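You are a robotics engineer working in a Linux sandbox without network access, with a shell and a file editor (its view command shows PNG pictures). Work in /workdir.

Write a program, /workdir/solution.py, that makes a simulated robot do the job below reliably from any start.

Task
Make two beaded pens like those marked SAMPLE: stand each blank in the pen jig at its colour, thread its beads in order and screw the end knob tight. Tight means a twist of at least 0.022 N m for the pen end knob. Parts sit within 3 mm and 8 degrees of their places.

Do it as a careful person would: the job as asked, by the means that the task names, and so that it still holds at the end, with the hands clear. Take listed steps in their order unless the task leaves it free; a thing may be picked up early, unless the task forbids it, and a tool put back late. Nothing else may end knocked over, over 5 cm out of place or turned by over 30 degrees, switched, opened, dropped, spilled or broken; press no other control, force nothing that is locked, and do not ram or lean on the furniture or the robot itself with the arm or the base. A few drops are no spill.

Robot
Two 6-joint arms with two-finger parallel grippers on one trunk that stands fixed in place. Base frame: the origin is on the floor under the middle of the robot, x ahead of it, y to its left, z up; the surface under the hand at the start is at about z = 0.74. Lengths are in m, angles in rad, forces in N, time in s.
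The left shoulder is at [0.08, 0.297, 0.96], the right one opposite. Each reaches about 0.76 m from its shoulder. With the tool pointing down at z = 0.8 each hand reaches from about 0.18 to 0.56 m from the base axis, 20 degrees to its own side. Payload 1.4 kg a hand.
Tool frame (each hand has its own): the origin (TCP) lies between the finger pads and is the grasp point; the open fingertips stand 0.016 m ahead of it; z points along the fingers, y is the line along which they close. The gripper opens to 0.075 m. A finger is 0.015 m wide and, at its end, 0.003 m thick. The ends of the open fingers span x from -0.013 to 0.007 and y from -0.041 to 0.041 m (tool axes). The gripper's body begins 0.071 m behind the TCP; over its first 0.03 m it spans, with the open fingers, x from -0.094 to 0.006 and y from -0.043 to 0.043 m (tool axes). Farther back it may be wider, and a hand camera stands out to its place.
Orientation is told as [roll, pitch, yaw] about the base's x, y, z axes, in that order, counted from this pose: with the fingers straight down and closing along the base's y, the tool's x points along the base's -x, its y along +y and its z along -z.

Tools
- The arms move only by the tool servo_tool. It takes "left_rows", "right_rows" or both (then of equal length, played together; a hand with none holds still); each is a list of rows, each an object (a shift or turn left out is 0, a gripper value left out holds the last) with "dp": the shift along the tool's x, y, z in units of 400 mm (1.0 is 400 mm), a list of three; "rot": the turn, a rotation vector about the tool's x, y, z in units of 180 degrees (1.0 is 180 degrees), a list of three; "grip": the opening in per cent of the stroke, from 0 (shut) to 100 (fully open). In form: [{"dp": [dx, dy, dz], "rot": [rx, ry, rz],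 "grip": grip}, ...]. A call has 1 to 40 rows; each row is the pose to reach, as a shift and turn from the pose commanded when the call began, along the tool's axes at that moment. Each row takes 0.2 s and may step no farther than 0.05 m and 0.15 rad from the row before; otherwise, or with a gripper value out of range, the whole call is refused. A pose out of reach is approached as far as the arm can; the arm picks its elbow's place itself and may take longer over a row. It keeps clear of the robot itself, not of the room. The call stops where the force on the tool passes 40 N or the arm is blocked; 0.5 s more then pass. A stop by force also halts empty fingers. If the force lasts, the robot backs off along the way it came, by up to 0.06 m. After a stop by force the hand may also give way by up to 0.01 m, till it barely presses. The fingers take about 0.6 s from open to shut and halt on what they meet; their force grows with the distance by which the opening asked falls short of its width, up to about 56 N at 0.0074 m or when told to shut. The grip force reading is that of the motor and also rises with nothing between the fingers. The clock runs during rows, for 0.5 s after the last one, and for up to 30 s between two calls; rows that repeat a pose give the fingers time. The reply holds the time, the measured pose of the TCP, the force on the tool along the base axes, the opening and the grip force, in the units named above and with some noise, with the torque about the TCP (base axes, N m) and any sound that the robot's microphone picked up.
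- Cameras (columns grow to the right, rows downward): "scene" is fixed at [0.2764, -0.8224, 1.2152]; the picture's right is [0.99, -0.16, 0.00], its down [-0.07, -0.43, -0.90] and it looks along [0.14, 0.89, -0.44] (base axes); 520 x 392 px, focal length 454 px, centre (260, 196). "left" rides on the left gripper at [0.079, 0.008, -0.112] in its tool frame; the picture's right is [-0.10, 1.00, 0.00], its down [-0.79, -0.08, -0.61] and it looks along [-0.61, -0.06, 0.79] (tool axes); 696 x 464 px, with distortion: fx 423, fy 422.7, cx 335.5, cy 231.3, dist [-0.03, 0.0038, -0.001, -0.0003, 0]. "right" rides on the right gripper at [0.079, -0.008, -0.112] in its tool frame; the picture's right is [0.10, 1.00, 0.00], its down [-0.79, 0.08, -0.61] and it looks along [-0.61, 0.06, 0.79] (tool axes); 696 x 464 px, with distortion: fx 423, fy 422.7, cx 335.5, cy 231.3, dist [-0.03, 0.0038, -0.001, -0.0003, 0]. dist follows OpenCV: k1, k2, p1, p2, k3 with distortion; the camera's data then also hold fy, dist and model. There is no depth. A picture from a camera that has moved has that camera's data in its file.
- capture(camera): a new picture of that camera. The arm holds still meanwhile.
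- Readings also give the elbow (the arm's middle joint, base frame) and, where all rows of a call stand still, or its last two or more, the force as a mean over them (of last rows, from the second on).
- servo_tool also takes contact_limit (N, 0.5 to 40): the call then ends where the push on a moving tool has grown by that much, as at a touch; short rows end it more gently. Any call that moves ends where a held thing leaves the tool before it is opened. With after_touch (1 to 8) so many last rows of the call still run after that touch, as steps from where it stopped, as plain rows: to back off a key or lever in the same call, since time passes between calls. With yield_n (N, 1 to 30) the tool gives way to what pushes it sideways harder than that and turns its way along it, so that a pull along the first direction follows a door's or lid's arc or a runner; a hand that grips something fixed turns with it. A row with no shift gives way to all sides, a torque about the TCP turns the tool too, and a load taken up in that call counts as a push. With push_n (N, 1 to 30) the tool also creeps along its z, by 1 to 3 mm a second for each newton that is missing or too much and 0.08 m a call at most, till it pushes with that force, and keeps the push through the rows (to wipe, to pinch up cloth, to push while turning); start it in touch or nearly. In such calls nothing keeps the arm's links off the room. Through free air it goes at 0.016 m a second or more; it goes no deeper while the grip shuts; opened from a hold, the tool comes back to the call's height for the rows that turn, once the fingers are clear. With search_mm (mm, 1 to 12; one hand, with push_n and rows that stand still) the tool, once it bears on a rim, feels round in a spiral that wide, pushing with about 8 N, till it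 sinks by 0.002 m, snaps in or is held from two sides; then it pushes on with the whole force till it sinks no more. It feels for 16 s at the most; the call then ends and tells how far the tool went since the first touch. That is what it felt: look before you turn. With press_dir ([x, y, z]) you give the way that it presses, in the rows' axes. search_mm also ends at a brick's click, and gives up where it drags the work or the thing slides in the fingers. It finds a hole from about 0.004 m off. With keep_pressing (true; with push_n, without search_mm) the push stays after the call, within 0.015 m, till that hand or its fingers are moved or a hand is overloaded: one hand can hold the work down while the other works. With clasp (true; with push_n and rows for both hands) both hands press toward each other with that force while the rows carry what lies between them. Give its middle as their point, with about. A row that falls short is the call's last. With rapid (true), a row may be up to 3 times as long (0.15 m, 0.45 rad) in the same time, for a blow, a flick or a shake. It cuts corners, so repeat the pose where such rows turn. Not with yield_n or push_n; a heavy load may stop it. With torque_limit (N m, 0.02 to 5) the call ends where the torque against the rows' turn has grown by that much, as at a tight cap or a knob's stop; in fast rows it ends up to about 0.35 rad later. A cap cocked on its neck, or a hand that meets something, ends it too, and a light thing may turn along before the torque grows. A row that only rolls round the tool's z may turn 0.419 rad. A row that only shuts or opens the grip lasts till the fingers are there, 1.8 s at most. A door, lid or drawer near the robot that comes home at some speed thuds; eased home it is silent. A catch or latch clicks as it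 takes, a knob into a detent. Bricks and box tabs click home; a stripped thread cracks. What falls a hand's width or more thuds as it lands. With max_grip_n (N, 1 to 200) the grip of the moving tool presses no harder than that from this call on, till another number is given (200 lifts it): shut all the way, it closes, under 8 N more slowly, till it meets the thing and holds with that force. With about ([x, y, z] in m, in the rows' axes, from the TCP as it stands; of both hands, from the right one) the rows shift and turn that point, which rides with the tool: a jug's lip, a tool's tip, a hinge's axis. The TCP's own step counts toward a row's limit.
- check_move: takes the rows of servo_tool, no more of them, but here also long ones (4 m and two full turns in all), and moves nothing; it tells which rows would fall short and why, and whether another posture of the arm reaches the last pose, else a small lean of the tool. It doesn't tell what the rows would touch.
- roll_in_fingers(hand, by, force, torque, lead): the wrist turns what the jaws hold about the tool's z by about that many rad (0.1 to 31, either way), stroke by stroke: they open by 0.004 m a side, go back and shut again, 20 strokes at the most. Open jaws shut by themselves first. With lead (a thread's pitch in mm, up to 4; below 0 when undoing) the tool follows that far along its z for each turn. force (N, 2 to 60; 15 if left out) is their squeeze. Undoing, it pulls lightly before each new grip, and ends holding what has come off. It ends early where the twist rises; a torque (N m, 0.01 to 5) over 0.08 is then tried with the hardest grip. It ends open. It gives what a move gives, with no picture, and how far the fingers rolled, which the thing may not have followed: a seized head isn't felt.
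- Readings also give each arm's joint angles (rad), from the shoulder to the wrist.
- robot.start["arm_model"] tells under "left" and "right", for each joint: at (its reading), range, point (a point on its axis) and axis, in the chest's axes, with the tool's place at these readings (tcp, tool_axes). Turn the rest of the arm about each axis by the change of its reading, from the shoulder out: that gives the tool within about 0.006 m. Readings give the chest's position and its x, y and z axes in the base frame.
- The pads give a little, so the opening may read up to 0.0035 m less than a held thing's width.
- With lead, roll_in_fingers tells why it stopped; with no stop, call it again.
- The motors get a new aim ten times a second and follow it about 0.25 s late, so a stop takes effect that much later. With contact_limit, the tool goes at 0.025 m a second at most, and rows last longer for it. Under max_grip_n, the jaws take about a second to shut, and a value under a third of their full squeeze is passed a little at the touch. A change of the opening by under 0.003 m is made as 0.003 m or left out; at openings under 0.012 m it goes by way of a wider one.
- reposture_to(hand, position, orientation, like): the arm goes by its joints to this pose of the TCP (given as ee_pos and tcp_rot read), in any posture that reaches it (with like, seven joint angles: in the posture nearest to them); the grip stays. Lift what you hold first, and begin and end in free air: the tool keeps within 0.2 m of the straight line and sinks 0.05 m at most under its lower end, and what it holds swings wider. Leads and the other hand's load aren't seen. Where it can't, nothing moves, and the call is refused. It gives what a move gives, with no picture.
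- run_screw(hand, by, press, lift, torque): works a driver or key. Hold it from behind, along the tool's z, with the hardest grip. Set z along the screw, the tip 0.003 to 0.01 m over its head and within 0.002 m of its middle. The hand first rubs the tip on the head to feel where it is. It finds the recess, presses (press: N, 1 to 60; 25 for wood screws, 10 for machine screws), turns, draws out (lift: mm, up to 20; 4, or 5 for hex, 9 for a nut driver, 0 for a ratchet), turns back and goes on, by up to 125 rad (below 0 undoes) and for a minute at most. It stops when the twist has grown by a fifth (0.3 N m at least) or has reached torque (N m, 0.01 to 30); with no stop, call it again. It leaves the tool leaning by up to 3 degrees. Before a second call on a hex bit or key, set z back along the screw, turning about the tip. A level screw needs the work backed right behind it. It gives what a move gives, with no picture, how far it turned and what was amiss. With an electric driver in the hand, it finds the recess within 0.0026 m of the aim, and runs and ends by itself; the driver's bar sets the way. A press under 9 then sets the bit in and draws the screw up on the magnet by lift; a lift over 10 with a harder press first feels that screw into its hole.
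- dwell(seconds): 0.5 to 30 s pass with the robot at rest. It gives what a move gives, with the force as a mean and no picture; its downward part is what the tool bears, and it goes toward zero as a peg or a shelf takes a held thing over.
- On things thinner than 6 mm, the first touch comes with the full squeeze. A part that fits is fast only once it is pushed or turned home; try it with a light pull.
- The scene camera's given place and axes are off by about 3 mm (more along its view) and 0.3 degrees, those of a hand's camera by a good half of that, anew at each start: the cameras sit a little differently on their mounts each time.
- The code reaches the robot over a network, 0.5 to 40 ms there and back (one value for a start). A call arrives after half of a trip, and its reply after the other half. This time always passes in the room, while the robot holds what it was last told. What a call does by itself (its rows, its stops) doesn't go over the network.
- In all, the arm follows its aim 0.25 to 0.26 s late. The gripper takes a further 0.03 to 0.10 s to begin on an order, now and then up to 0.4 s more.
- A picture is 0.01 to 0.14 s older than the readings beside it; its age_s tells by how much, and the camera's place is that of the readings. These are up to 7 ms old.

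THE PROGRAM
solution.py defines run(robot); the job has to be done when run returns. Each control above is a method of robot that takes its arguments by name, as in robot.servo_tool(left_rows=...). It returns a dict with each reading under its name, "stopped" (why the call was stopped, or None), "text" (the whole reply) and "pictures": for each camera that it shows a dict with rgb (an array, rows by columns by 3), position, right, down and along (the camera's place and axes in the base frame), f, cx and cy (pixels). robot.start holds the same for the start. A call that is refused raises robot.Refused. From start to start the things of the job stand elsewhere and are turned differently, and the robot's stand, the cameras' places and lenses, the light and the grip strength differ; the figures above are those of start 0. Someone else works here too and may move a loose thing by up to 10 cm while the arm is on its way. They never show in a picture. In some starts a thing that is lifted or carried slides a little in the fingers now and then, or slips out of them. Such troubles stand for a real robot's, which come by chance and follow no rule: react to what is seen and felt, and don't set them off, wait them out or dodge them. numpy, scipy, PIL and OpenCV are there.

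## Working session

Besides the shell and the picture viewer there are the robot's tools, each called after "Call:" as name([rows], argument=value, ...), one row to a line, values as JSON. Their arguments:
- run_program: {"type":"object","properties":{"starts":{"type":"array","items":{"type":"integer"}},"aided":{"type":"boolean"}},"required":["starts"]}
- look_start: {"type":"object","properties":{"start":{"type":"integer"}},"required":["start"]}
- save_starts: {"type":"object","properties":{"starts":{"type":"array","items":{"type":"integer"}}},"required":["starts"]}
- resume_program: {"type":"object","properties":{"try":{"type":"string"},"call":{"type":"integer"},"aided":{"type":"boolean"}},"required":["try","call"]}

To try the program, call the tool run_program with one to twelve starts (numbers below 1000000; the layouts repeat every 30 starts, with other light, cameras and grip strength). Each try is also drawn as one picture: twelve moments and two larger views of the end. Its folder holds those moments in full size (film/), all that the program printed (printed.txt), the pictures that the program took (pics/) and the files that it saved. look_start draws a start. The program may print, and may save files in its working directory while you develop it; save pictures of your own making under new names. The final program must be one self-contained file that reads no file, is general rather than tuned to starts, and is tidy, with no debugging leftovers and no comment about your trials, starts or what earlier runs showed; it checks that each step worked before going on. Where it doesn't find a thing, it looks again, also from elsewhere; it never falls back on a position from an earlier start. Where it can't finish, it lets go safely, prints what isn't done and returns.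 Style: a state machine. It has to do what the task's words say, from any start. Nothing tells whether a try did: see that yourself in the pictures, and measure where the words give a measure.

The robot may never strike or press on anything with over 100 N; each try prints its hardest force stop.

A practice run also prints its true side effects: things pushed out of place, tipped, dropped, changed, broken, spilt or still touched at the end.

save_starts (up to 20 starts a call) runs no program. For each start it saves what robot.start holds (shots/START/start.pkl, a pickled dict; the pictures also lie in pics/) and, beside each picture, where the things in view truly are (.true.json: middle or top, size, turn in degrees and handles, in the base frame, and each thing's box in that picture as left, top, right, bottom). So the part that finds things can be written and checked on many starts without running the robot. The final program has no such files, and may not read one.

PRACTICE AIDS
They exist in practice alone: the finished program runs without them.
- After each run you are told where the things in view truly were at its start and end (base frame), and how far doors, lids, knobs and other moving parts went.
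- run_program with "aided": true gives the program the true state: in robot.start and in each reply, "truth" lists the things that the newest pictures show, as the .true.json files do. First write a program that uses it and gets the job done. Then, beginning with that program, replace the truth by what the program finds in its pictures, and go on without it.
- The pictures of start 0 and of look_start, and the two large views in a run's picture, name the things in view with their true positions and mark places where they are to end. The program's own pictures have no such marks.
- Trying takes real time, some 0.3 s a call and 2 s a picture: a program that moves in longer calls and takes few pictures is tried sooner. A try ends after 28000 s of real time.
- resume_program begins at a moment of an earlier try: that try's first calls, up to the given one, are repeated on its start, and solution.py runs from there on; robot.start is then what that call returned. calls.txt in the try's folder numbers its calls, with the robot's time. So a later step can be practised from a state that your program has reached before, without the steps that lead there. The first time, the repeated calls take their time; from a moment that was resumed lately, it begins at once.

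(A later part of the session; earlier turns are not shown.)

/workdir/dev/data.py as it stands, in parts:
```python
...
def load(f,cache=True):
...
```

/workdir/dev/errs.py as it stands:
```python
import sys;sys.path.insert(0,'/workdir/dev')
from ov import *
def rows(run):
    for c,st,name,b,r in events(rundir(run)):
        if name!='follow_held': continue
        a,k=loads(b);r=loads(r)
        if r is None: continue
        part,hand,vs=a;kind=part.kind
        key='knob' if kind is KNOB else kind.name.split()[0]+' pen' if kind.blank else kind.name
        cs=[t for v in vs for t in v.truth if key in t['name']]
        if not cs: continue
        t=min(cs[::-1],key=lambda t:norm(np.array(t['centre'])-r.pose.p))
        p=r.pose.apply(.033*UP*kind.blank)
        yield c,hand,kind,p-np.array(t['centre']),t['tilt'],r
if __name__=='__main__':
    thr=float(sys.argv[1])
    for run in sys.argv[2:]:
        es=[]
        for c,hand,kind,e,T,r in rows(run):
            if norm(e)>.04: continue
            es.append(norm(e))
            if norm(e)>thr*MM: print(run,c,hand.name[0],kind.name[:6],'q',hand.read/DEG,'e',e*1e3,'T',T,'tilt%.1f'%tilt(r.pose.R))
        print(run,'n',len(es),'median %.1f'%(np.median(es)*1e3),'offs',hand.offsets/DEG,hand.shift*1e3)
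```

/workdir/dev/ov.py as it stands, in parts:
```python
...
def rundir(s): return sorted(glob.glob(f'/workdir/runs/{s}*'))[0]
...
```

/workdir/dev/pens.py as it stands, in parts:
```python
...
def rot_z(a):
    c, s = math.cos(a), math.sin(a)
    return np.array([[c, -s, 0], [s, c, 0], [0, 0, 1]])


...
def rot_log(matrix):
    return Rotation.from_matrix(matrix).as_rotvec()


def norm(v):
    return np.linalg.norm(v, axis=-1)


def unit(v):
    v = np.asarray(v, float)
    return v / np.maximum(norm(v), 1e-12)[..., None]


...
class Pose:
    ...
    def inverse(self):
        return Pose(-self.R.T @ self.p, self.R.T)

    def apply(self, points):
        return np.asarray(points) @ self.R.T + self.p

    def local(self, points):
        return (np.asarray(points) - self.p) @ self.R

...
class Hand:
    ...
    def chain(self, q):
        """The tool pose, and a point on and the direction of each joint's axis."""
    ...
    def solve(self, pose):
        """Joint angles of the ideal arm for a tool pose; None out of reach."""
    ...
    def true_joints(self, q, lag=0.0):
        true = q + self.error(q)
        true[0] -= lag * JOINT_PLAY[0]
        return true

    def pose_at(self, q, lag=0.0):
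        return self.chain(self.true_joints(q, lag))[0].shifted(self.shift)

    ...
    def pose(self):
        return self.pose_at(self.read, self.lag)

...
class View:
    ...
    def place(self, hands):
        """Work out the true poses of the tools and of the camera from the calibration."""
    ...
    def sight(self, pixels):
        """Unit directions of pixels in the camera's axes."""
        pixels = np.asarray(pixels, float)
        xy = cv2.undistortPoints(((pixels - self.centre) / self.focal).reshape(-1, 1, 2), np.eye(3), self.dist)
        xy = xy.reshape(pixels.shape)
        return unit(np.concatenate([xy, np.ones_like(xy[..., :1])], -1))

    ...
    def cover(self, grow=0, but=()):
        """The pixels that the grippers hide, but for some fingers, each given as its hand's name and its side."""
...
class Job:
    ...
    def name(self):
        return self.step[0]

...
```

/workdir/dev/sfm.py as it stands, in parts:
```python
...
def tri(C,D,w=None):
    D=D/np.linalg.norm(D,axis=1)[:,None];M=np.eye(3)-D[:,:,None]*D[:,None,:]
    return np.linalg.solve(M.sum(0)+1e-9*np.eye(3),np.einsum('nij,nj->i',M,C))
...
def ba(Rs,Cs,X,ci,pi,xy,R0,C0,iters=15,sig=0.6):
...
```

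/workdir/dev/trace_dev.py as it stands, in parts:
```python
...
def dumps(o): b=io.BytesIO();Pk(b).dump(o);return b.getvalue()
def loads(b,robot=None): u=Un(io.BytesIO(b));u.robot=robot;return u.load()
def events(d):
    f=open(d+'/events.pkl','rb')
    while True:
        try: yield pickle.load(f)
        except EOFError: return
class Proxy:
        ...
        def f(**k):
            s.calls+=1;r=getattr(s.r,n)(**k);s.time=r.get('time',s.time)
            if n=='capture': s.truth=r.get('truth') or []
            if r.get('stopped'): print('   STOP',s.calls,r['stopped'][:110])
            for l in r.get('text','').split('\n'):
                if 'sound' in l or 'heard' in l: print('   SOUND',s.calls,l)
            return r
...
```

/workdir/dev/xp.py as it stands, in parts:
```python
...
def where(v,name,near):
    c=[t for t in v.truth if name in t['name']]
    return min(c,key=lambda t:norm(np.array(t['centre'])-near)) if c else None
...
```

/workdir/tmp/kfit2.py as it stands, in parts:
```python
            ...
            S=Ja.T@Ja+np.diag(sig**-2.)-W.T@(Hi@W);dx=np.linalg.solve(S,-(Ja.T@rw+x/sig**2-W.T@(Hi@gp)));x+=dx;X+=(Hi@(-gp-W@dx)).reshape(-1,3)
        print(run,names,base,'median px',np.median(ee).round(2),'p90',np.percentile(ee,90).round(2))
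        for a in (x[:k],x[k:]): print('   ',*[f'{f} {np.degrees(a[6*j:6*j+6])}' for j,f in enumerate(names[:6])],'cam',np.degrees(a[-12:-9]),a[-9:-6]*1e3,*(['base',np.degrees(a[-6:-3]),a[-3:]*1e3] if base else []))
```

View /workdir/tmp/a.png

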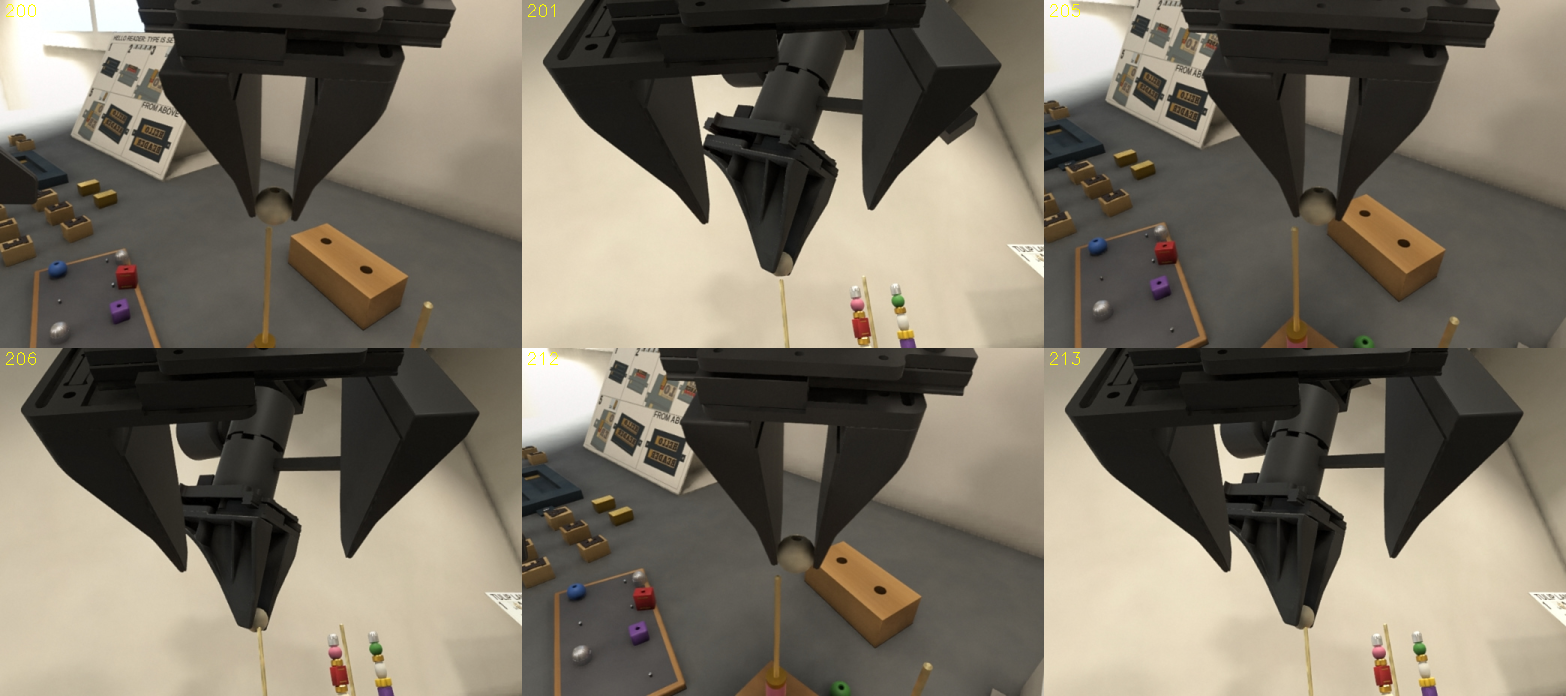

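```bash
cd /workdir && cat > dev/errs2.py <<'EOF'
from errs import *
for run in sys.argv[1:]:
    last=None
    for c,hand,kind,e,T,r in rows(run):
        if norm(e)>.04: continue
        p=r.pose.apply(.033*UP*kind.blank);loc=hand.pose.local(p);true=p-e
        raw=hand.chain(hand.read)[0].apply(loc);az=-hand.side*hand.read[0];F=rot_z(az)
        if last is not None and norm(last-hand.read)<6*DEG: continue
        last=hand.read
        print(run[-6:],c,hand.name[0],'q',hand.read/DEG,'sum%.0f'%(hand.read[1:4].sum()/DEG),'true-read',(true-raw)@F*1e3,'model-read',(p-raw)@F*1e3,'res',-e@F*1e3)
EOF
cd dev; python errs2.py 028_start7 | sort -s -k3,3 | cut -c1-170; cat ../runs/028_start7/calls.txt | sed -n '200,208p' | cut -c1-200
```

```text
start7 294 l q [ 11.9  35.6  96.9  22.5  77.7 -25. ] sum155 true-read [-3.4  4.5 -5.5] model-read [-1.3  4.  -6.1] res [-2.1  0.5  0.5]
start7 299 l q [35.6 45.3 50.  56.7 89.6  1.3] sum152 true-read [-6.7  8.5 -6.7] model-read [-2.2  9.3 -7.7] res [-4.6 -0.8  1. ]
start7 323 l q [35.6 45.5 56.  50.1 89.7  1.5] sum152 true-read [-6.2  7.8 -8. ] model-read [-2.5  7.8 -7.9] res [-3.7 -0.  -0.1]
start7 399 l q [ 35.7  32.2 106.2  13.7  87.4  -3. ] sum152 true-read [-5.   9.4 -6.6] model-read [-3.3  8.  -6. ] res [-1.7  1.4 -0.6]
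start7 405 l q [35.6 44.3 52.1 54.7 89.7  1.5] sum151 true-read [-3.8  8.2 -7.3] model-read [-2.   7.8 -7.9] res [-1.8  0.5  0.6]
start7 424 l q [35.9 44.5 57.8 48.8 89.8  2.1] sum151 true-read [-3.1  7.8 -8.8] model-read [-2.3  7.8 -7.9] res [-0.8 -0.  -0.9]
start7 444 l q [ 19.1  27.1 116.6  -1.7  89.5   0.9] sum142 true-read [-5.9  4.7 -7.1] model-read [-1.4  4.6 -8.3] res [-4.6  0.2  1.2]
start7 449 l q [42.3 45.8 53.2 42.8 94.4  8. ] sum142 true-read [-9.2  7.7 -9.3] model-read [ -2.8  10.4 -10.8] res [-6.4 -2.7  1.5]
start7 460 l q [43.  36.6 75.7 19.8 96.6  7.3] sum132 true-read [ -4.8   9.9 -11.9] model-read [ -2.2  10.5 -12.7] res [-2.6 -0.6  0.8]
start7 540 l q [44.2 39.  97.3  5.8 91.7  4.3] sum142 true-read [ -5.1  12.  -10.6] model-read [-4.2 10.3 -9.5] res [-0.8  1.7 -1.1]
start7 70 r q [25.2 73.8 21.9 33.  84.8 -3.8] sum129 true-read [-2.5 -0.4 10.3] model-read [-4.6  9.4 10.3] res [ 2.1 -9.8  0. ]
start7 77 r q [ 32.2  30.2 107.2  -9.6  87.4  -2.5] sum128 true-read [-13.9   8.6  16.9] model-read [-4.5  9.3 14.2] res [-9.4 -0.7  2.7]
start7 159 r q [26.3 75.4 32.6  6.8 75.8 -6. ] sum115 true-read [-13.3  -0.8  14.9] model-read [-8.3 11.1 11.8] res [ -5.  -11.9   3.1]
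start7 165 r q [ 24.9  27.3 131.9 -47.5  86.9  -1.5] sum112 true-read [-22.8   7.4  23.9] model-read [-9.7  8.8 18.3] res [-13.1  -1.4   5.6]
start7 189 r q [  6.3  26.3 116.4  11.7  87.   -4.1] sum154 true-read [-1.7  1.9  8.9] model-read [-1.2  1.1  9. ] res [-0.6  0.8 -0.1]
start7 194 r q [32.3 43.9 54.7 54.7 88.  -2.2] sum153 true-read [-0.8 10.3  9.2] model-read [2.2 9.6 7. ] res [-3.   0.7  2.2]
start7 206 r q [32.7 59.3 27.8 74.1 88.4 -2.1] sum161 true-read [10.1  2.8  1.4] model-read [ 3.3 11.6  4.3] res [ 6.7 -8.8 -3. ]
start7 216 r q [32.6 56.7 34.9 69.6 88.7 -2.3] sum161 true-read [7.5 3.9 1.7] model-read [ 3.2 11.6  4.3] res [ 4.4 -7.7 -2.6]
start7 243 r q [ 12.3  16.6 131.3   6.7  90.    1. ] sum155 true-read [-0.2  3.4  8.7] model-read [-0.4  2.9  9.8] res [ 0.2  0.5 -1.1]
start7 248 r q [32.3 44.3 54.7 54.7 88.1 -2. ] sum154 true-read [-0.3 10.6  8. ] model-read [2.4 9.8 6.9] res [-2.7  0.8  1.2]
start7 262 r q [32.2 43.2 59.9 50.5 88.  -2.3] sum154 true-read [ 0.9 11.2  7.8] model-read [ 2.2 11.4  6.9] res [-1.2 -0.1  0.9]
start7 344 r q [10.4 43.2 90.5 20.8 89.1 -0.6] sum155 true-read [-2.3  3.5  9.2] model-read [-1.   3.1  7.5] res [-1.2  0.4  1.7]
start7 349 r q [32.5 44.  54.7 54.7 88.3 -2.2] sum153 true-read [-1.2 10.7  7.4] model-read [ 2.5 10.   6.9] res [-3.7  0.7  0.5]
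start7 358 r q [32.2 43.9 60.4 49.3 87.7 -2.5] sum154 true-read [ 0.3 10.4  7.5] model-read [ 2.1 10.3  6.8] res [-1.8  0.1  0.8]
start7 505 r q [-10.5  27.5 115.6  16.3  88.2  -1.5] sum159 true-read [ 0.2 -2.8  7.1] model-read [ 0.1 -3.6  7.5] res [ 0.1  0.7 -0.4]
start7 510 r q [25.8 40.5 59.5 58.4 88.2 -2.3] sum158 true-read [0.5 7.4 6.7] model-read [2.1 7.3 5.8] res [-1.7  0.1  0.9]
start7 518 r q [25.7 40.8 64.6 53.1 88.  -2.1] sum158 true-read [1.4 7.9 6.1] model-read [1.8 8.4 5.7] res [-0.4 -0.6  0.3]
start7 560 r q [ 44.2  31.4 107.7  20.2  86.1  -6. ] sum159 true-read [ 4.9 11.7  6.5] model-read [ 3.6 12.9  7.2] res [ 1.2 -1.2 -0.7]
start7 565 r q [25.8 39.8 60.5 57.9 88.3 -2.3] sum158 true-read [0.1 8.  6.3] model-read [1.8 8.3 6.1] res [-1.7 -0.3  0.3]
start7 576 r q [25.9 40.  65.2 52.9 88.1 -1.9] sum158 true-read [1.1 8.2 6.6] model-read [1.5 7.7 6.1] res [-0.4  0.5  0.5]
start7 598 r q [  2.7  37.   95.9  44.2 112.5  70.2] sum177 true-read [0.7 4.5 5.9] model-read [2.7 1.1 4.4] res [-2.   3.4  1.6]
start7 603 r q [25.5 40.1 60.  58.5 88.2 -1.9] sum159 true-read [-2.9  7.3  8.5] model-read [2.3 7.4 6. ] res [-5.3 -0.1  2.5]
start7 615 r q [25.8 40.5 64.9 53.1 88.1 -1.9] sum159 true-read [0.8 7.6 5.9] model-read [1.9 8.3 5.8] res [-1.1 -0.7  0.1]
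200 301.8 s capture
201 301.9 s capture
202 303.8 s servo_tool
203 305.2 s servo_tool
204 306.5 s servo_tool
205 306.5 s capture
206 306.6 s capture
207 308.4 s servo_tool
208 309.8 s servo_tool
```

```bash
cd /workdir && wc -l dev/sfm.py dev/kfit.py && cat dev/sfm.py | head -70; ls runs | tr '\n' ' '; python - <<'EOF'
import sys;sys.path.insert(0,'/workdir/dev')
from ov import *
for c,st,name,b,r in events(rundir('028_start7')):
    if name=='follow_held':
        (part,hand,vs),k=loads(b);print(vs[0].truth[:3]);break
EOF
ls runs/028_start7 runs/028_start7/pics | head -30
```

```text
  79 dev/sfm.py
  41 dev/kfit.py
 120 total
import sys,pickle,cv2,numpy as np,json,time
sys.path.insert(0,'/workdir/dev')
from base import *
import scipy.sparse as sp, scipy.sparse.linalg as spl
np.set_printoptions(precision=2,suppress=True,linewidth=200)
def K(p): return np.array([[p['f'],0,p['cx']],[0,p.get('fy',p['f']),p['cy']],[0,0,1]])
def camR(p):
    U,_,V=np.linalg.svd(np.array([p['right'],p['down'],p['along']]).T);return U@V
def und(p,uv): return cv2.undistortPoints(np.array(uv,float).reshape(-1,1,2),K(p),np.array(p.get('dist',np.zeros(5)),float)).reshape(-1,2)
def tri(C,D,w=None):
    D=D/np.linalg.norm(D,axis=1)[:,None];M=np.eye(3)-D[:,:,None]*D[:,None,:]
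    return np.linalg.solve(M.sum(0)+1e-9*np.eye(3),np.einsum('nij,nj->i',M,C))
def skew(v):
    S=np.zeros(v.shape[:-1]+(3,3));S[...,0,1]=-v[...,2];S[...,0,2]=v[...,1];S[...,1,0]=v[...,2];S[...,1,2]=-v[...,0];S[...,2,0]=-v[...,1];S[...,2,1]=v[...,0];return S
def ba(Rs,Cs,X,ci,pi,xy,R0,C0,iters=15,sig=0.6):
    n=len(Rs)
    for it in range(iters):
        d=X[pi]-Cs[ci];Rt=Rs[ci].transpose(0,2,1);Y=np.einsum('nij,nj->ni',Rt,d);z=np.maximum(Y[:,2],.02)
        r=(Y[:,:2]/z[:,None]-xy)*423;e=np.linalg.norm(r,axis=1)
        c=max(sig,20*.6**it);w=1/np.sqrt(1+(e/c)**2)
        Jp=np.zeros((len(z),2,3));Jp[:,0,0]=Jp[:,1,1]=1/z;Jp[:,:,2]=-Y[:,:2]/z[:,None]**2;JX=Jp@Rt*423*w[:,None,None]
        J=np.concatenate([JX@skew(d),-JX,JX],2)
        cols=np.concatenate([ci[:,None]*6+np.arange(6),6*n+pi[:,None]*3+np.arange(3)],1)
        A=sp.csr_matrix((J.ravel(),(np.repeat(np.arange(2*len(z)),9),np.repeat(cols[:,None,:],2,1).ravel())),shape=(2*len(z),6*n+3*len(X)))
        pw=np.r_[np.tile([1/.3]*3+[1/.05]*3,n),np.full(3*len(X),1.)]**2
        pr=np.r_[np.hstack([Ro.from_matrix(Rs@R0.transpose(0,2,1)).as_rotvec(),Cs-C0]).ravel(),np.zeros(3*len(X))]
        H=(A.T@A+sp.diags(pw)).tocsr();g=A.T@(r*w[:,None]).ravel()+pw*pr
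        m=6*n;Hpp=H[m:,m:].tobsr((3,3));Hi=sp.bsr_matrix((np.linalg.inv(Hpp.data),Hpp.indices,Hpp.indptr));B=H[:m,m:]
        S=(H[:m,:m]-B@Hi@B.T).toarray();dc=np.linalg.solve(S,-(g[:m]-B@(Hi@g[m:])));dx=Hi@(-g[m:]-B.T@dc)
        dc=dc.reshape(-1,6);Rs=Ro.from_rotvec(dc[:,:3]).as_matrix()@Rs;Cs=Cs+dc[:,3:];X=X+dx.reshape(-1,3)
    return Rs,Cs,X,e,np.sqrt(np.diag(np.linalg.inv(S))).reshape(-1,6)
if __name__=='__main__':
    run=sys.argv[1];log=[l for l in pickle.load(open(run+'/log.pkl','rb')) if l['h']!='scene']
    mask={}
    for h in SIDE:
        G=np.array([cv2.cvtColor(l['pic']['rgb'],cv2.COLOR_RGB2GRAY) for l in log if l['h']==h and not l['tag']]).astype(float)
        m=(np.percentile(G,85,axis=0)<95).astype(np.uint8);m[395:]=1
        m=cv2.morphologyEx(m,cv2.MORPH_CLOSE,np.ones((25,25)));m[380:]=1
        mask[h]=(255*(1-cv2.dilate(m,np.ones((19,19))))).astype(np.uint8)
    cv2.imwrite('tmp/mask.png',np.hstack(list(mask.values())))
    sift=cv2.SIFT_create(600,contrastThreshold=0.02,enable_precise_upscale=True);F=[]
    for l in log:
        k,d=sift.detectAndCompute(cv2.cvtColor(l['pic']['rgb'],cv2.COLOR_RGB2GRAY),mask[l['h']])
        keep=[i for i,x in enumerate(k) if x.size<14];d=d[keep];d=np.sqrt(d/d.sum(1)[:,None]).astype(np.float32)
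        F.append((und(l['pic'],[k[i].pt for i in keep]),d))
    R0=np.array([camR(l['pic']) for l in log]);C0=np.array([l['pic']['position'] for l in log]);n=len(log)
    off=np.cumsum([0]+[len(f[0]) for f in F]);E=[]
    rays=[np.c_[F[i][0],np.ones(len(F[i][0]))]@R0[i].T for i in range(n)];rays=[r/np.linalg.norm(r,axis=1)[:,None] for r in rays]
    for i in range(n):
        for j in range(i):
            S=F[i][1]@F[j][1].T;b=S.argmax(1);s2=np.partition(S,-2,axis=1)[:,-2:];d=np.sqrt(np.maximum(2-2*s2,1e-9))
            a=np.where((d[:,1]<.72*d[:,0])&(S.argmax(0)[b]==np.arange(len(b)))&(d[:,1]<.38))[0];b=b[a]
            t=C0[i]-C0[j]
            if np.linalg.norm(t)>.02:
                nn=np.cross(rays[i][a],t);nn/=np.linalg.norm(nn,axis=1)[:,None];ok=abs((nn*rays[j][b]).sum(1))<.2;a,b=a[ok],b[ok]
            if len(a)<12: continue
            _,inl=cv2.findEssentialMat(F[i][0][a],F[j][0][b],np.eye(3),cv2.RANSAC,.999,1/423)
            if inl is None or inl.sum()<10: continue
            ok=inl.ravel()>0;E+=[(dd,x,y) for dd,x,y in zip(d[a[ok],1],off[i]+a[ok],off[j]+b[ok])]
    E.sort();cam=np.repeat(np.arange(n),np.diff(off));par=list(range(off[-1]));cs=[{c} for c in cam]
    def find(x):
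        while par[x]!=x: par[x]=par[par[x]];x=par[x]
        return x
    for _,x,y in E:
        x,y=find(x),find(y)
        if x!=y and not cs[x]&cs[y]: par[y]=x;cs[x]|=cs[y]
    root=np.array([find(x) for x in range(off[-1])]);XY=np.vstack([f[0] for f in F]);RA=np.vstack(rays)
    X=[];ci=[];pi=[];xy=[]
    for r in np.unique(root):
        ids=np.where(root==r)[0]
002_start1 004_start0 005_start0 005_start1 005_start8 006_start0 006_start1 007_start0 007_start1 008_start0 009_start0 010_start0 011_start1 011_start10 011_start11 011_start16 011_start17 011_start18 011_start2 011_start22 011_start28 011_start5 011_start8 012_start0 013_start0 014_start0 015_start0 016_start0 017_start0 018_start0 019_start0 020_start0 021_start0 022_start0 023_start0 024_start0 025_start0 025_start1 025_start2 025_start3 026_start1 026_start10 026_start13 026_start16 026_start17 026_start18 026_start2 026_start20 026_start22 026_start28 026_start5 026_start8 027_start10 027_start18 027_start20 027_start22 027_start28 028_start3 028_start4 028_start7 028_start9 [{'name': 'pink pen blank', 'centre': [0.677, 0.004, 0.897], 'size': [0.012, 0.012, 0.164], 'yaw': -108.0, 'tilt': 0, 'foot_top_z': [0.815, 0.979]}, {'name': 'cream ball bead', 'centre': [0.457, -0.248, 0.756], 'size': [0.018, 0.018, 0.016], 'yaw': -69.0, 'tilt': 0, 'foot_top_z': [0.748, 0.764]}, {'name': 'gold spacer bead', 'centre': [0.463, -0.306, 0.752], 'size': [0.016, 0.016, 0.008], 'yaw': -110.0, 'tilt': 0, 'foot_top_z': [0.748, 0.756]}]
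runs/028_start7:
calls.txt
ck
events.pkl
film
film.png
log.txt
moves.txt
pens_used.py
pics
printed.txt
solution.py
v

runs/028_start7/pics:
000_left.json
000_left.png
000_right.json
000_right.png
000_scene.json
000_scene.png
004_left.json
004_left.png
005_right.json
005_right.png
007_left.json
007_left.png
008_right.json
008_right.png
010_left.json
```

```bash
cd /workdir && cat > dev/sfm2.py <<'EOF'
import sys;sys.path.insert(0,'/workdir/dev')
from ov import *
from sfm import ba,tri
run=sys.argv[1]
job=loads(open(sorted(glob.glob(rundir(run)+'/ck/*'),key=os.path.getmtime)[-1],'rb').read(),type('R',(),{'Refused':KeyError})())[0];hands=job.rig.hands
V={}
def walk(o):
    if isinstance(o,View): V.setdefault(o.call,o)
    elif isinstance(o,(list,tuple)):
        for x in o: walk(x)
for c,st,name,b,r in events(rundir(run)): walk(loads(b)[0])
views=[]
for c in sorted(V):
    v=V[c];v.place(hands)
    if all(w.name!=v.name or norm(w.arms[v.name][0]-v.arms[v.name][0])>4*DEG for w in views): views.append(v)
n=len(views);print(len(V),n)
sift=cv2.SIFT_create(900,contrastThreshold=0.015,enable_precise_upscale=True);F=[]
for v in views:
    k,d=sift.detectAndCompute(cv2.cvtColor(v.rgb,cv2.COLOR_RGB2GRAY),np.uint8(~v.cover(12)))
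    keep=[i for i,x in enumerate(k) if x.size<14];d=d[keep];d=np.sqrt(d/d.sum(1)[:,None]).astype(np.float32)
    s=v.sight([k[i].pt for i in keep]);F.append((s[:,:2]/s[:,2:],d,s@v.camera.R.T))
R0=np.array([v.camera.R for v in views]);C0=np.array([v.camera.p for v in views]);off=np.cumsum([0]+[len(f[0]) for f in F]);E=[]
for i in range(n):
    for j in range(i):
        if len(F[i][1])<5 or len(F[j][1])<5: continue
        S=F[i][1]@F[j][1].T;b=S.argmax(1);s2=np.partition(S,-2,axis=1)[:,-2:];d=np.sqrt(np.maximum(2-2*s2,1e-9))
        a=np.where((d[:,1]<.75*d[:,0])&(S.argmax(0)[b]==np.arange(len(b)))&(d[:,1]<.4))[0];b=b[a];t=C0[i]-C0[j]
        if norm(t)>.03:
            nn=unit(np.cross(F[i][2][a],t));ok=abs((nn*F[j][2][b]).sum(1))<.02+.015/norm(t);a,b=a[ok],b[ok]
        if len(a)<10: continue
        _,inl=cv2.findEssentialMat(F[i][0][a],F[j][0][b],np.eye(3),cv2.RANSAC,.999,1/423)
        if inl is None or inl.sum()<9: continue
        ok=inl.ravel()>0;E+=[(dd,x,y) for dd,x,y in zip(d[a[ok],1],off[i]+a[ok],off[j]+b[ok])]
E.sort();cam=np.repeat(np.arange(n),np.diff(off));par=list(range(off[-1]));cs=[{c} for c in cam]
def find(x):
    while par[x]!=x: par[x]=par[par[x]];x=par[x]
    return x
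for _,x,y in E:
    x,y=find(x),find(y)
    if x!=y and not cs[x]&cs[y]: par[y]=x;cs[x]|=cs[y]
root=np.array([find(x) for x in range(off[-1])]);XY=np.vstack([f[0] for f in F]);RA=np.vstack([f[2] for f in F])
X=[];ci=[];pi=[];xy=[];order=np.argsort(root);grp=np.split(order,np.flatnonzero(np.diff(root[order]))+1)
for ids in grp:
    if len(ids)<3: continue
    if (RA[ids]@RA[ids].T).min()>math.cos(6*DEG): continue
    p=tri(C0[cam[ids]],RA[ids]);d=p-C0[cam[ids]]
    if ((d*RA[ids]).sum(1)<.06).any() or np.median(norm(unit(d)-RA[ids]))>.025 or norm(p)>2: continue
    ci+=list(cam[ids]);pi+=[len(X)]*len(ids);xy+=list(XY[ids]);X.append(p)
ci,pi,xy,X=map(np.array,(ci,pi,xy,X))
Rs,Cs,X,e,sd=ba(R0.copy(),C0.copy(),X,ci,pi,xy,R0,C0,22)
print('points',len(X),'obs',len(e),'median px',np.median(e))
out=[dict(call=v.call,name=v.name,q=v.arms[v.name][0],lag=v.arms[v.name][1],R=Rs[i],C=Cs[i],n=int(((ci==i)&(e<1.2)).sum()),sd=sd[i]) for i,v in enumerate(views)]
pickle.dump((out,dumps(hands)),open(f'/workdir/tmp/ba_{run}.pkl','wb'))
EOF
cat > dev/sfm2show.py <<'EOF'
from ov import *
out,hands=pickle.load(open(f'/workdir/tmp/ba_{sys.argv[1]}.pkl','rb'));hands={h.name:h for h in loads(hands)}
for o in sorted(out,key=lambda o:(o['name'],o['q'][2])):
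    h=hands[o['name']]
    if o['n']<25 or o['name'][0] not in sys.argv[2]: continue
    tool=Pose(o['C'],o['R'])@h.mount.inverse();m=h.pose_at(o['q'],o['lag']);F=rot_z(-h.side*o['q'][0])
    print(o['name'][0],'%3d n%3d'%(o['call'],o['n']),'q',np.round(o['q']/DEG).astype(int),'S%.0f'%(o['q'][1:4].sum()/DEG),'dp',(tool.p-m.p)@F*1e3,'drot',np.round(rot_log(tool.R@m.R.T)@F/DEG,2).tolist())
EOF
cd dev && time python sfm2.py 028_start7 && python sfm2show.py 028_start7 r
```

```text
326 195
points 1946 obs 13448 median px 0.29973070791078327
r  70 n126 q [25 74 22 33 85 -4] S129 dp [ 10.1 -11.7  -4.4] drot [0.66, 0.42, -0.58]
r 205 n 91 q [33 59 28 74 88 -2] S161 dp [  7.5 -10.5  -1.3] drot [0.71, 0.62, -0.91]
r 159 n 90 q [26 75 33  7 76 -6] S115 dp [  7.8 -11.   -4.3] drot [0.69, 0.22, -0.52]
r  92 n 66 q [26 80 33  1 76 -6] S114 dp [  8.3 -11.   -3.1] drot [0.61, 0.14, -0.43]
r 215 n 80 q [33 57 35 70 89 -2] S161 dp [ 5.  -8.4 -0.1] drot [0.65, 0.49, -0.85]
r  97 n 54 q [26 81 36 -3 76 -6] S114 dp [  8.3 -10.7  -0.7] drot [0.54, 0.17, -0.42]
r  62 n125 q [25 73 36 20 84 -4] S128 dp [ 5.7 -7.9 -2.4] drot [0.6, 0.31, -0.38]
r 130 n 59 q [-5 42 43 83 96 -8] S167 dp [ 2.9 -1.4 -0.1] drot [0.13, 1.33, -0.71]
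r  31 n 56 q [ -5  40  45  82  94 -14] S166 dp [ 2.3 -0.2  0.7] drot [0.14, 1.1, -0.65]
r 672 n114 q [ 12  38  45  69  83 -13] S153 dp [ 1.4 -3.1 -0.1] drot [0.56, 0.49, -0.36]
r 663 n 42 q [ -5  39  47  80  93 -20] S166 dp [-2.   1.4  0.9] drot [-0.05, 0.67, -0.54]
r  40 n 59 q [12 38 47 68 86 -7] S152 dp [ 3.3 -4.3 -1.9] drot [0.81, 0.45, -0.07]
r 139 n 25 q [13 37 47 67 89 -1] S152 dp [ 0.6 -2.1  2.2] drot [0.67, 0.67, -0.47]
r 193 n138 q [32 44 55 55 88 -2] S153 dp [-0.6 -0.2  3. ] drot [0.64, 0.15, -0.29]
r 254 n141 q [33 44 58 51 88 -2] S154 dp [-0.2 -1.1  2.5] drot [0.71, 0.21, -0.41]
r 509 n134 q [26 41 59 58 88 -2] S158 dp [-0.5 -1.3  2.4] drot [0.71, 0.27, -0.23]
r 264 n129 q [32 43 62 48 88 -2] S153 dp [-0.5 -0.5  2.9] drot [0.65, 0.18, -0.36]
r 636 n115 q [22 34 63 78 77 22] S175 dp [-0.2  0.7  3.5] drot [0.61, 0.3, -0.28]
r 221 n 57 q [33 42 63 56 89 -2] S161 dp [-0.2 -0.5  2.8] drot [0.74, 0.37, -0.4]
r 660 n 29 q [-15  40  64  84  91  -6] S188 dp [-1.  -1.4 -2.6] drot [0.66, 0.55, 0.01]
r  28 n 56 q [-16  40  64  84  90  -1] S188 dp [-2.6 -3.4 -3.8] drot [0.89, 0.3, -0.32]
r 127 n 71 q [-17  40  64  84  90   4] S188 dp [-3.  -2.1 -3.9] drot [0.91, 0.25, -0.19]
r 517 n146 q [26 41 65 53 88 -2] S158 dp [-0.4 -1.4  1.9] drot [0.7, 0.3, -0.36]
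r 277 n106 q [ 47  50  66  53 136 104] S170 dp [0.5 0.  1.6] drot [0.42, 0.14, -0.25]
r   4 n 77 q [22 32 67 75 78 27] S174 dp [-0.5  0.2  4. ] drot [0.51, 0.43, -0.26]
r 669 n 82 q [  3  27  68  80  63 -64] S175 dp [-1.7 -2.1  1.7] drot [0.53, 0.63, -0.35]
r 380 n 79 q [ 44  47  69  47 122  98] S163 dp [ 0.4 -0.9  2. ] drot [0.43, 0.08, -0.4]
r  90 n112 q [ 25  62  70 -17  75  -6] S114 dp [ 0.6 -1.8  2.1] drot [0.57, -0.04, -0.21]
r  60 n168 q [24 55 70  4 84 -4] S129 dp [-0.8 -1.8  1.8] drot [0.6, 0.07, -0.25]
r 103 n 67 q [22 30 70 72 78 34] S172 dp [ 0.1 -0.5  3.8] drot [0.61, 0.47, -0.44]
r 639 n 47 q [36 39 71 82 90  0] S191 dp [-0.5  0.3  3.5] drot [0.86, 0.02, -0.54]
r   7 n 48 q [34 39 72 81 89  4] S192 dp [-0.1  3.4  4.1] drot [0.67, 0.35, -0.7]
r 106 n 44 q [33 39 72 81 88 10] S192 dp [0.2 2.1 4. ] drot [0.63, 0.3, -0.99]
r  37 n111 q [  3  25  72  75  63 -57] S172 dp [-1.6 -1.6  1.8] drot [0.55, 0.66, -0.25]
r 228 n 91 q [ 44  50  73  41 122  98] S163 dp [ 0.5 -0.7  1.7] drot [0.48, 0.18, -0.38]
r 136 n107 q [  3  23  76  71  64 -51] S170 dp [-1.4 -1.5  1.3] drot [0.47, 0.6, -0.28]
r  34 n 55 q [-19  29  76  83  80 -60] S188 dp [-3.8 -3.5 -5.3] drot [1.05, 0.21, -0.22]
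r 275 n 25 q [  14   44   76   52   29 -107] S172 dp [-0.9 -2.2  0.6] drot [0.87, 0.47, -0.65]
r 666 n 43 q [-18  28  77  84  81 -65] S188 dp [-1.5 -0.5 -5.7] drot [0.84, 0.43, 0.06]
r 133 n 60 q [-20  28  77  82  79 -55] S187 dp [-3.6 -3.3 -5.6] drot [1.07, 0.28, -0.18]
r 382 n 77 q [ 17  41  77  45  42 -99] S163 dp [ 0.7 -3.2  1.4] drot [0.75, 0.56, -0.52]
r 270 n 30 q [32 34 81 39 88 -2] S154 dp [ 0.1 -0.6  2.4] drot [0.68, 0.25, -0.43]
r 631 n 76 q [ 45  37  81  56 148 106] S174 dp [0.7 0.7 0.7] drot [0.25, 0.05, -0.19]
r 523 n102 q [26 31 83 44 88 -2] S159 dp [-0.4 -0.9  1.7] drot [0.62, 0.24, -0.62]
r 226 n101 q [ 14  41  85  23  36 -22] S149 dp [ 1.9 -2.2  1.7] drot [0.76, 0.29, -0.35]
r  43 n 33 q [ 27  12  86  49 108  10] S148 dp [ 0.6 -3.1 -2.5] drot [0.37, -0.22, -0.01]
r 675 n 65 q [ 27  12  88  47 105   5] S146 dp [ 0.  -1.9  2.2] drot [0.69, 0.33, -0.34]
r 550 n 28 q [ 48  46  88  49 105  83] S182 dp [ 4.1 -0.2 -1.3] drot [-0.6, -0.16, -1.44]
r 331 n 84 q [ 10  43  91  20  82 -14] S155 dp [-1.3 -0.2  0.8] drot [0.7, 0.48, -0.35]
r 335 n 49 q [10 41 92 21 88 -1] S154 dp [-1.   0.5  0.3] drot [0.53, 0.37, -0.48]
r 337 n 39 q [10 45 92 16 88 -1] S154 dp [-1.4  0.1  0.5] drot [0.81, 0.37, -0.16]
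r 341 n 29 q [10 48 92 13 89  0] S154 dp [-1.5  1.3  0.7] drot [0.06, 0.35, -0.76]
r 627 n112 q [ 13  30  94  32  51 -51] S156 dp [ 0.5 -1.3  0.9] drot [0.59, 0.34, -0.43]
r 224 n 81 q [ 42  35  96  17 117  32] S148 dp [1.  0.1 1.4] drot [0.35, -0.15, -0.37]
r 273 n131 q [ 39  30 102   9 108  19] S142 dp [0.8 1.5 2.2] drot [0.54, -0.08, -0.45]
r 526 n180 q [ 35  32 104  21 100  20] S156 dp [0.6 2.1 2.1] drot [0.55, -0.03, -0.24]
r 378 n148 q [ 36  25 104  10  97   8] S139 dp [ 0.3 -0.3  2. ] drot [0.59, 0.01, -0.41]
r 552 n 45 q [ 44  32 106  21  87  -6] S159 dp [1.3 0.7 2.4] drot [0.45, -0.22, -0.44]
r 629 n 86 q [ 35  23 106  16 113  25] S145 dp [0.2 0.  1.3] drot [0.54, 0.02, -0.4]
r  76 n202 q [ 32  30 107 -10  87  -3] S128 dp [-0.4 -1.2  2.5] drot [0.55, 0.01, -0.39]
r 554 n 33 q [ 44  35 108  16  87  -6] S159 dp [1.5 1.4 3.4] drot [0.61, 0.18, -0.6]
r 496 n 87 q [-10  28 115  17  89  -1] S159 dp [ 0.2 -0.5 -3.3] drot [0.75, 0.23, 0.06]
r 177 n116 q [  7  27 116  11  86  -5] S154 dp [-1.4  0.1 -0.4] drot [0.62, 0.23, -0.39]
r 498 n 58 q [-10  30 117  11  89  -1] S159 dp [ 0.1 -0.  -2.8] drot [0.63, 0.21, 0.12]
r 502 n 55 q [-11  34 117   7  88  -2] S159 dp [ 0.3  0.7 -2.7] drot [0.55, 0.07, 0.09]
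r 183 n 47 q [  6  29 118   6  87  -4] S154 dp [-1.2  0.5 -0.6] drot [0.78, 0.11, -0.25]
r 186 n 50 q [  6  33 119   2  87  -4] S154 dp [-1.2  0.7 -0.5] drot [0.67, 0.23, -0.3]
r  16 n 31 q [ 17   7 120  43  73 -57] S169 dp [-2.9 -0.1  4.4] drot [0.29, 0.43, -0.44]
r 115 n 58 q [ 17   6 121  40  75 -50] S167 dp [-0.7 -0.3  2.7] drot [0.6, 0.61, -0.32]
r  82 n139 q [ 32  31 121 -24  88  -2] S128 dp [ 0.6 -0.   1. ] drot [0.55, -0.07, -0.38]
r 112 n138 q [ 42   5 129  25 107  18] S159 dp [0.9 2.6 1.9] drot [0.64, -0.02, -0.24]
r 299 n 88 q [ 17  19 130 -39  47 -13] S110 dp [ 3.3 -0.9  0.6] drot [0.62, 0.04, -0.22]
r  13 n145 q [ 42   4 130  23 105  11] S157 dp [0.4 1.5 1.2] drot [0.65, -0.08, -0.5]
r 234 n131 q [ 13  16 131   7  90   1] S154 dp [-0.9  0.3  0.2] drot [0.57, 0.23, -0.6]
r 645 n140 q [ 42   4 131  22 102   6] S156 dp [0.9 1.2 1.8] drot [0.62, -0.01, -0.59]
r 232 n136 q [ 13  19 131   4  90   0] S155 dp [-1.   1.3  0.2] drot [0.53, 0.23, -0.48]
r 164 n168 q [ 25  27 132 -47  87  -2] S112 dp [ 1.  -1.1  0.8] drot [0.58, -0.09, -0.4]
r 236 n113 q [ 12  21 132   1  90   1] S154 dp [-1.2  1.9 -0.2] drot [0.56, 0.2, -0.47]
r 240 n 98 q [ 12  25 134  -5  90   1] S154 dp [-0.9  2.2 -0.1] drot [0.55, 0.09, -0.5]
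r 651 n218 q [ 18 -18 137  13  78  -3] S133 dp [0.1 0.4 0.6] drot [0.68, 0.04, -0.38]
r 118 n214 q [ 22 -19 138  12  90   9] S131 dp [0.1 0.9 1. ] drot [0.63, 0.01, -0.44]
r  19 n240 q [ 19 -19 138  12  83   3] S131 dp [-0.3  1.1  0.9] drot [0.66, 0.03, -0.33]
r 174 n173 q [ 25  35 140 -62  87  -2] S113 dp [ 0.5  0.4 -0. ] drot [0.6, -0.07, -0.37]
r 449 n164 q [ 19   5 145 -31  74  -8] S119 dp [ 0.6 -0.6  0.5] drot [0.64, 0.02, -0.4]
r 405 n165 q [ 42   9 146 -49 107   3] S107 dp [0.6 0.3 0.8] drot [0.52, -0.24, -0.4]
real	0m31.252s
user	0m46.083s
sys	0m2.774s
```

```bash
cd /workdir && cat > dev/sfm2show.py <<'EOF'
from ov import *
def aligned(run):
    out,hands=pickle.load(open(f'/workdir/tmp/ba_{run}.pkl','rb'));hands={h.name:h for h in loads(hands)}
    out=[o for o in out if o['n']>=40]
    for o in out:
        o['h']=h=hands[o['name']];o['tool']=Pose(o['C'],o['R'])@h.mount.inverse();o['m']=h.pose_at(o['q'],o['lag'])
    g=[o for o in out if o['q'][2]>60*DEG]
    R=Rotation.from_matrix([o['m'].R@o['tool'].R.T for o in g]).mean().as_matrix()
    a=np.array([o['tool'].p for o in g])@R.T;b=np.array([o['m'].p for o in g]);s=((a-a.mean(0))*(b-b.mean(0))).sum()/((a-a.mean(0))**2).sum()
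    for o in out: o['tool']=Pose((R@o['tool'].p-a.mean(0))*s+b.mean(0),R@o['tool'].R)
    return out,hands
if __name__=='__main__':
  out,hands=aligned(sys.argv[1])
  for h in hands.values(): print(h.name,h.offsets/DEG,h.shift*1e3)
  for o in sorted(out,key=lambda o:(o['name'],o['q'][2])):
    h=o['h'];tool,m=o['tool'],o['m']
    if o['name'][0] not in sys.argv[2] or o['q'][2]>float(sys.argv[3])*DEG: continue
    qt=h.solve(tool);got=tool.p-m.p+h.shift
    print(o['name'][0],'%3d'%o['call'],'q',np.round(o['q']/DEG).astype(int),'shift',got*1e3,'drot',rot_log(tool.R@m.R.T)/DEG,'dq',None if qt is None else (qt-h.true_joints(o['q']))/DEG)
EOF
cd dev && python sfm2show.py 028_start7 rl 62; for s in 9 3 4; do python sfm2.py 028_start$s; python sfm2show.py 028_start$s rl 47; done
```

```text
left [ 0.2 -0.   0.   2.7  0.7 -0.8] [14.4 -1.4  1.5]
right [ 0.6 -0.   0.  -4.9  1.5  1.4] [-17.6  -0.8   6.3]
l 650 q [ 12  39  44  70  83 -13] shift [15.3 -0.2  1.8] drot [ 0.1  0.  -0. ] dq [ -0.5   8.1 -14.9   6.9  -0.1  -0.4]
l  18 q [12 37 48 67 86 -7] shift [12.2 -0.6  3.7] drot [ 0.  -0.1  0.2] dq [ -0.3   5.5 -10.4   4.8   0.   -0. ]
l 641 q [ -5  38  48  79  93 -20] shift [ -8.3 -10.6 -18.3] drot [ 0.6 -5.6  1.1] dq [  1.3 -10.8  21.7 -16.4   0.8   2.4]
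l 298 q [36 45 50 57 90  1] shift [14.2 -0.4  3. ] drot [ 0.   0.2 -0.2] dq [ -1.1   5.3 -10.3   5.1  -0.5  -1. ]
l 304 q [36 45 53 54 90  2] shift [14.8  0.   2.8] drot [ 0.   0.1 -0.1] dq [-1.1  4.9 -9.4  4.6 -0.5 -1. ]
l 448 q [42 46 53 43 94  8] shift [13.  -1.9  2.2] drot [ 0.  -0.1 -0.3] dq [-0.9  4.  -7.5  3.4 -0.5 -1. ]
l 322 q [36 46 56 50 90  2] shift [14.7  0.5  2.6] drot [ 0.1  0.2 -0.1] dq [-1.   4.4 -8.5  4.2 -0.5 -1. ]
r  70 q [25 74 22 33 85 -4] shift [-2.9 -5.6  1.9] drot [-0.   0.6 -0.3] dq [-0.4 -3.4  6.  -2.1 -0.2  0.1]
r 205 q [33 59 28 74 88 -2] shift [-5.2 -4.7  4.9] drot [-0.2  0.8 -0.6] dq [-0.1 -1.7  2.   0.5 -0.1  0.5]
r 159 q [26 75 33  7 76 -6] shift [-5.3 -5.7  1.6] drot [ 0.1  0.4 -0.2] dq [-0.2 -3.9  7.3 -3.1 -0.1  0.3]
r  92 q [26 80 33  1 76 -6] shift [-4.8 -5.7  2.8] drot [ 0.1  0.3 -0.1] dq [-0.4 -3.9  7.1 -3.  -0.2  0.1]
r 215 q [33 57 35 70 89 -2] shift [-8.4 -4.4  6.1] drot [-0.1  0.7 -0.6] dq [ 0.2 -2.9  4.  -0.4 -0.   0.7]
r  97 q [26 81 36 -3 76 -6] shift [-4.9 -5.6  5.1] drot [-0.   0.3 -0.1] dq [-0.4 -3.9  6.7 -2.5 -0.2  0.1]
r  62 q [25 73 36 20 84 -4] shift [-8.4 -4.5  3.9] drot [-0.   0.5 -0.1] dq [-0.2 -4.3  7.5 -2.8 -0.1  0.2]
r 130 q [-5 42 43 83 96 -8] shift [-12.7  -1.5   8.8] drot [-0.2  1.2 -0.4] dq [-0.3 -1.7  0.6  2.2  0.3  0.1]
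r  31 q [ -5  40  45  82  94 -14] shift [-13.3  -0.2   9.5] drot [-0.2  1.  -0.4] dq [-0.2 -2.1  1.3  1.9  0.3  0.2]
r 672 q [ 12  38  45  69  83 -13] shift [-14.4  -2.    7.6] drot [ 0.   0.5 -0.1] dq [-0.  -3.5  3.9  0.1 -0.   0.2]
r 663 q [ -5  39  47  80  93 -20] shift [-17.4   1.7   9.8] drot [-0.4  0.6 -0.2] dq [ 0.1 -4.3  4.8  0.1  0.6  0.3]
r  40 q [12 38 47 68 86 -7] shift [-12.2  -2.7   5.8] drot [0.3 0.5 0.2] dq [-0.3 -3.1  3.5  0.  -0.5 -0.1]
r 193 q [32 44 55 55 88 -2] shift [-17.7  -0.3   9.2] drot [ 0.   0.4 -0. ] dq [ 0.9 -4.1  4.8 -0.4  0.3  1. ]
r 254 q [33 44 58 51 88 -2] shift [-16.9  -1.    8.7] drot [ 0.1  0.5 -0.1] dq [ 0.8 -3.9  4.5 -0.3  0.2  1. ]
r 509 q [26 41 59 58 88 -2] shift [-16.8  -1.4   9.1] drot [0.1 0.5 0.1] dq [ 0.5 -4.   4.4 -0.1 -0.   0.7]
r 264 q [32 43 62 48 88 -2] shift [-17.3  -0.8   9.1] drot [ 0.   0.4 -0.1] dq [ 1.1 -3.9  4.5 -0.2  0.3  1. ]
265 174
points 2018 obs 12339 median px 0.2503628650064539
left [ 0.2  0.  -0.3  2.6 -0.2 -2.1] [11.9  0.2  0.5]
right [-0.4  0.1  0.2 -2.9 -2.  -1.7] [-7.1 -1.9  7.3]
l 108 q [ 12  38  45  69  83 -13] shift [11.7  0.8  0.8] drot [-0.2  0.4 -0.2] dq [ -0.6   6.1 -10.9   5.3  -0.5  -0.5]
l 657 q [ -5  39  47  81  95 -14] shift [13.3 -0.2  2.7] drot [-0.2  0.7  0. ] dq [  0.    8.4 -15.6   8.   -0.1   0.2]
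r 699 q [45 74 29 37 88 -2] shift [-5.7 -0.2  5.5] drot [ 0.2 -0.1  0.1] dq [ 0.2 -3.5  5.8 -2.6  0.1  0.2]
r 701 q [45 75 34 32 88 -2] shift [-5.2 -1.1  6.6] drot [-0.  -0.2  0.1] dq [ 0.2 -3.1  4.9 -1.8  0.3  0.1]
r 423 q [ 46  68  39  50 118  45] shift [-9.8  0.3  7.1] drot [-0.3 -0.2 -0.1] dq [ 0.8 -2.9  4.1 -0.7  0.7  0.8]
r 431 q [ 46  67  44  45 116  40] shift [-7.4 -1.   6.2] drot [-0.3 -0.2 -0.3] dq [ 0.7 -2.4  3.3 -0.5  0.8  0.8]
r 425 q [ 46  68  44  41 116  40] shift [-7.6 -1.5  7.3] drot [-0.2 -0.2 -0.3] dq [ 0.7 -2.9  4.  -0.9  0.6  0.7]
r 130 q [ 12  38  46  69  83 -13] shift [-7.2 -2.5  7.7] drot [ 0.1 -0.   0.1] dq [-0.3 -1.8  1.2  0.6 -0.2 -0.2]
r 679 q [ -5  40  46  81  95 -14] shift [-8.7 -1.2  7.3] drot [ 0.   0.1 -0.2] dq [-0.4 -2.2  2.   0.3 -0.  -0.1]
52 49
points 573 obs 3040 median px 0.20504911539251686
left [ 0.4  0.  -0.  -1.6  1.3  0.7] [-3.9 -0.9  4.5]
right [ 0.   0.1  0.3 -1.6 -0.4  0.4] [-1.6 -1.7  6.6]
l  87 q [ 30  72  20  66 128  90] shift [-2.5  0.1  0.7] drot [0.4 0.6 0.4] dq None
l   9 q [ -5  40  45  81  95 -14] shift [-4.8 -3.3  1.6] drot [ 0.1 -0.  -0.3] dq [ 0.3 -1.9  2.8 -1.   0.2  0.1]
r 100 q [33 72 26 28 93  2] shift [-1.8 -4.3  4. ] drot [-0.1 -0.1  0. ] dq [-0.1 -3.   5.1 -2.1 -0.1 -0.3]
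r  92 q [34 76 29 20 94  2] shift [-2.8 -3.8  5.3] drot [-0.1 -0.1  0.2] dq [-0.1 -3.3  5.3 -2.1 -0.2 -0.3]
r  68 q [28 67 37 22 89 -2] shift [-1.5 -2.7  3.7] drot [ 0.1 -0.1  0.2] dq [-0.3 -1.5  2.2 -0.7 -0.3 -0.2]
r  97 q [33 73 40 12 93  1] shift [-1.7 -4.   6. ] drot [-0.1 -0.1  0. ] dq [-0.1 -2.2  3.2 -1.  -0.1 -0.3]
r  62 q [28 68 44 13 89 -1] shift [-1.7 -4.4  5.7] drot [-0.  -0.1  0.2] dq [-0.4 -1.9  2.5 -0.7 -0.4 -0.3]
r  65 q [28 70 45  9 89 -2] shift [-1.4 -4.   6.2] drot [ 0.  -0.1  0.1] dq [-0.4 -1.9  2.3 -0.6 -0.3 -0.3]
r  40 q [12 37 46 68 86 -7] shift [-2.3 -0.5  3.1] drot [ 0.2 -0.1  0. ] dq [-0.2 -0.7  0.5  0.1 -0.2 -0. ]
295 191
points 1953 obs 13372 median px 0.3058598340991045
left [ 0.4  0.1 -0.3 -1.8  1.4  0.9] [-6.  -0.4  4.9]
right [ 0.4 -0.1  0.1 -0.1  2.   0.7] [3.  2.6 3.8]
l 144 q [-5 41 43 83 96 -8] shift [-22.   12.5 -13.5] drot [-1.4 -4.3 -2. ] dq [ -2.8 -13.5  25.2 -16.3  -3.   -4. ]
l   9 q [ -5  40  44  82  94 -14] shift [-24.    7.8 -13.2] drot [-0.8 -4.4 -1.7] dq [ -2.  -14.1  26.  -16.4  -2.2  -3. ]
l  18 q [12 38 46 68 86 -7] shift [-8.6 -3.5  4.8] drot [ 0.1 -0.1  0.5] dq [ 0.7 -2.4  2.9 -0.6  0.7  1. ]
l 360 q [ 11  37  47  69  83 -13] shift [-6.4 -0.4  5.9] drot [0.1 0.1 0. ] dq [ 0.2 -1.4  0.8  0.7  0.2  0.2]
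r 166 q [-5 41 42 83 96 -8] shift [7.5 1.5 4.3] drot [0.4 0.6 0.1] dq [  0.    6.1 -12.1   6.6  -0.3   0.1]
r 105 q [ 27  68  43   5  67 -11] shift [3.7 2.1 2.6] drot [0.3 0.3 0.3] dq [-0.2  2.2 -5.   2.9 -0.5  0.2]
r  97 q [ 27  71  45  -1  67 -11] shift [3.3 3.5 4.4] drot [0.3 0.3 0.4] dq [-0.1  1.9 -4.8  3.  -0.5  0.2]
r  31 q [ -5  40  45  81  95 -14] shift [7.9 1.5 4.1] drot [0.4 0.9 0.1] dq [  0.    6.3 -12.2   6.9  -0.3   0.1]
r 382 q [ 12  38  46  69  83 -13] shift [3.9 1.6 7.2] drot [0.1 0.2 0.1] dq [-0.1  3.4 -7.7  4.5 -0.1 -0. ]
r 102 q [ 27  74  47  -5  67 -11] shift [3.1 1.6 4.7] drot [0.2 0.1 0.3] dq [-0.1  1.  -3.   2.  -0.4  0. ]
r  40 q [12 37 47 68 86 -7] shift [2.2 3.1 9.1] drot [-0.1  0.3  0.1] dq [ 0.2  3.2 -7.8  4.9  0.2  0.2]
r 132 q [ 15  61  47  76  30 -96] shift [ 3.7 -1.6  5.5] drot [0.2 0.8 0. ] dq [-0.3  2.8 -6.4  5.1 -0.4 -0.8]
```

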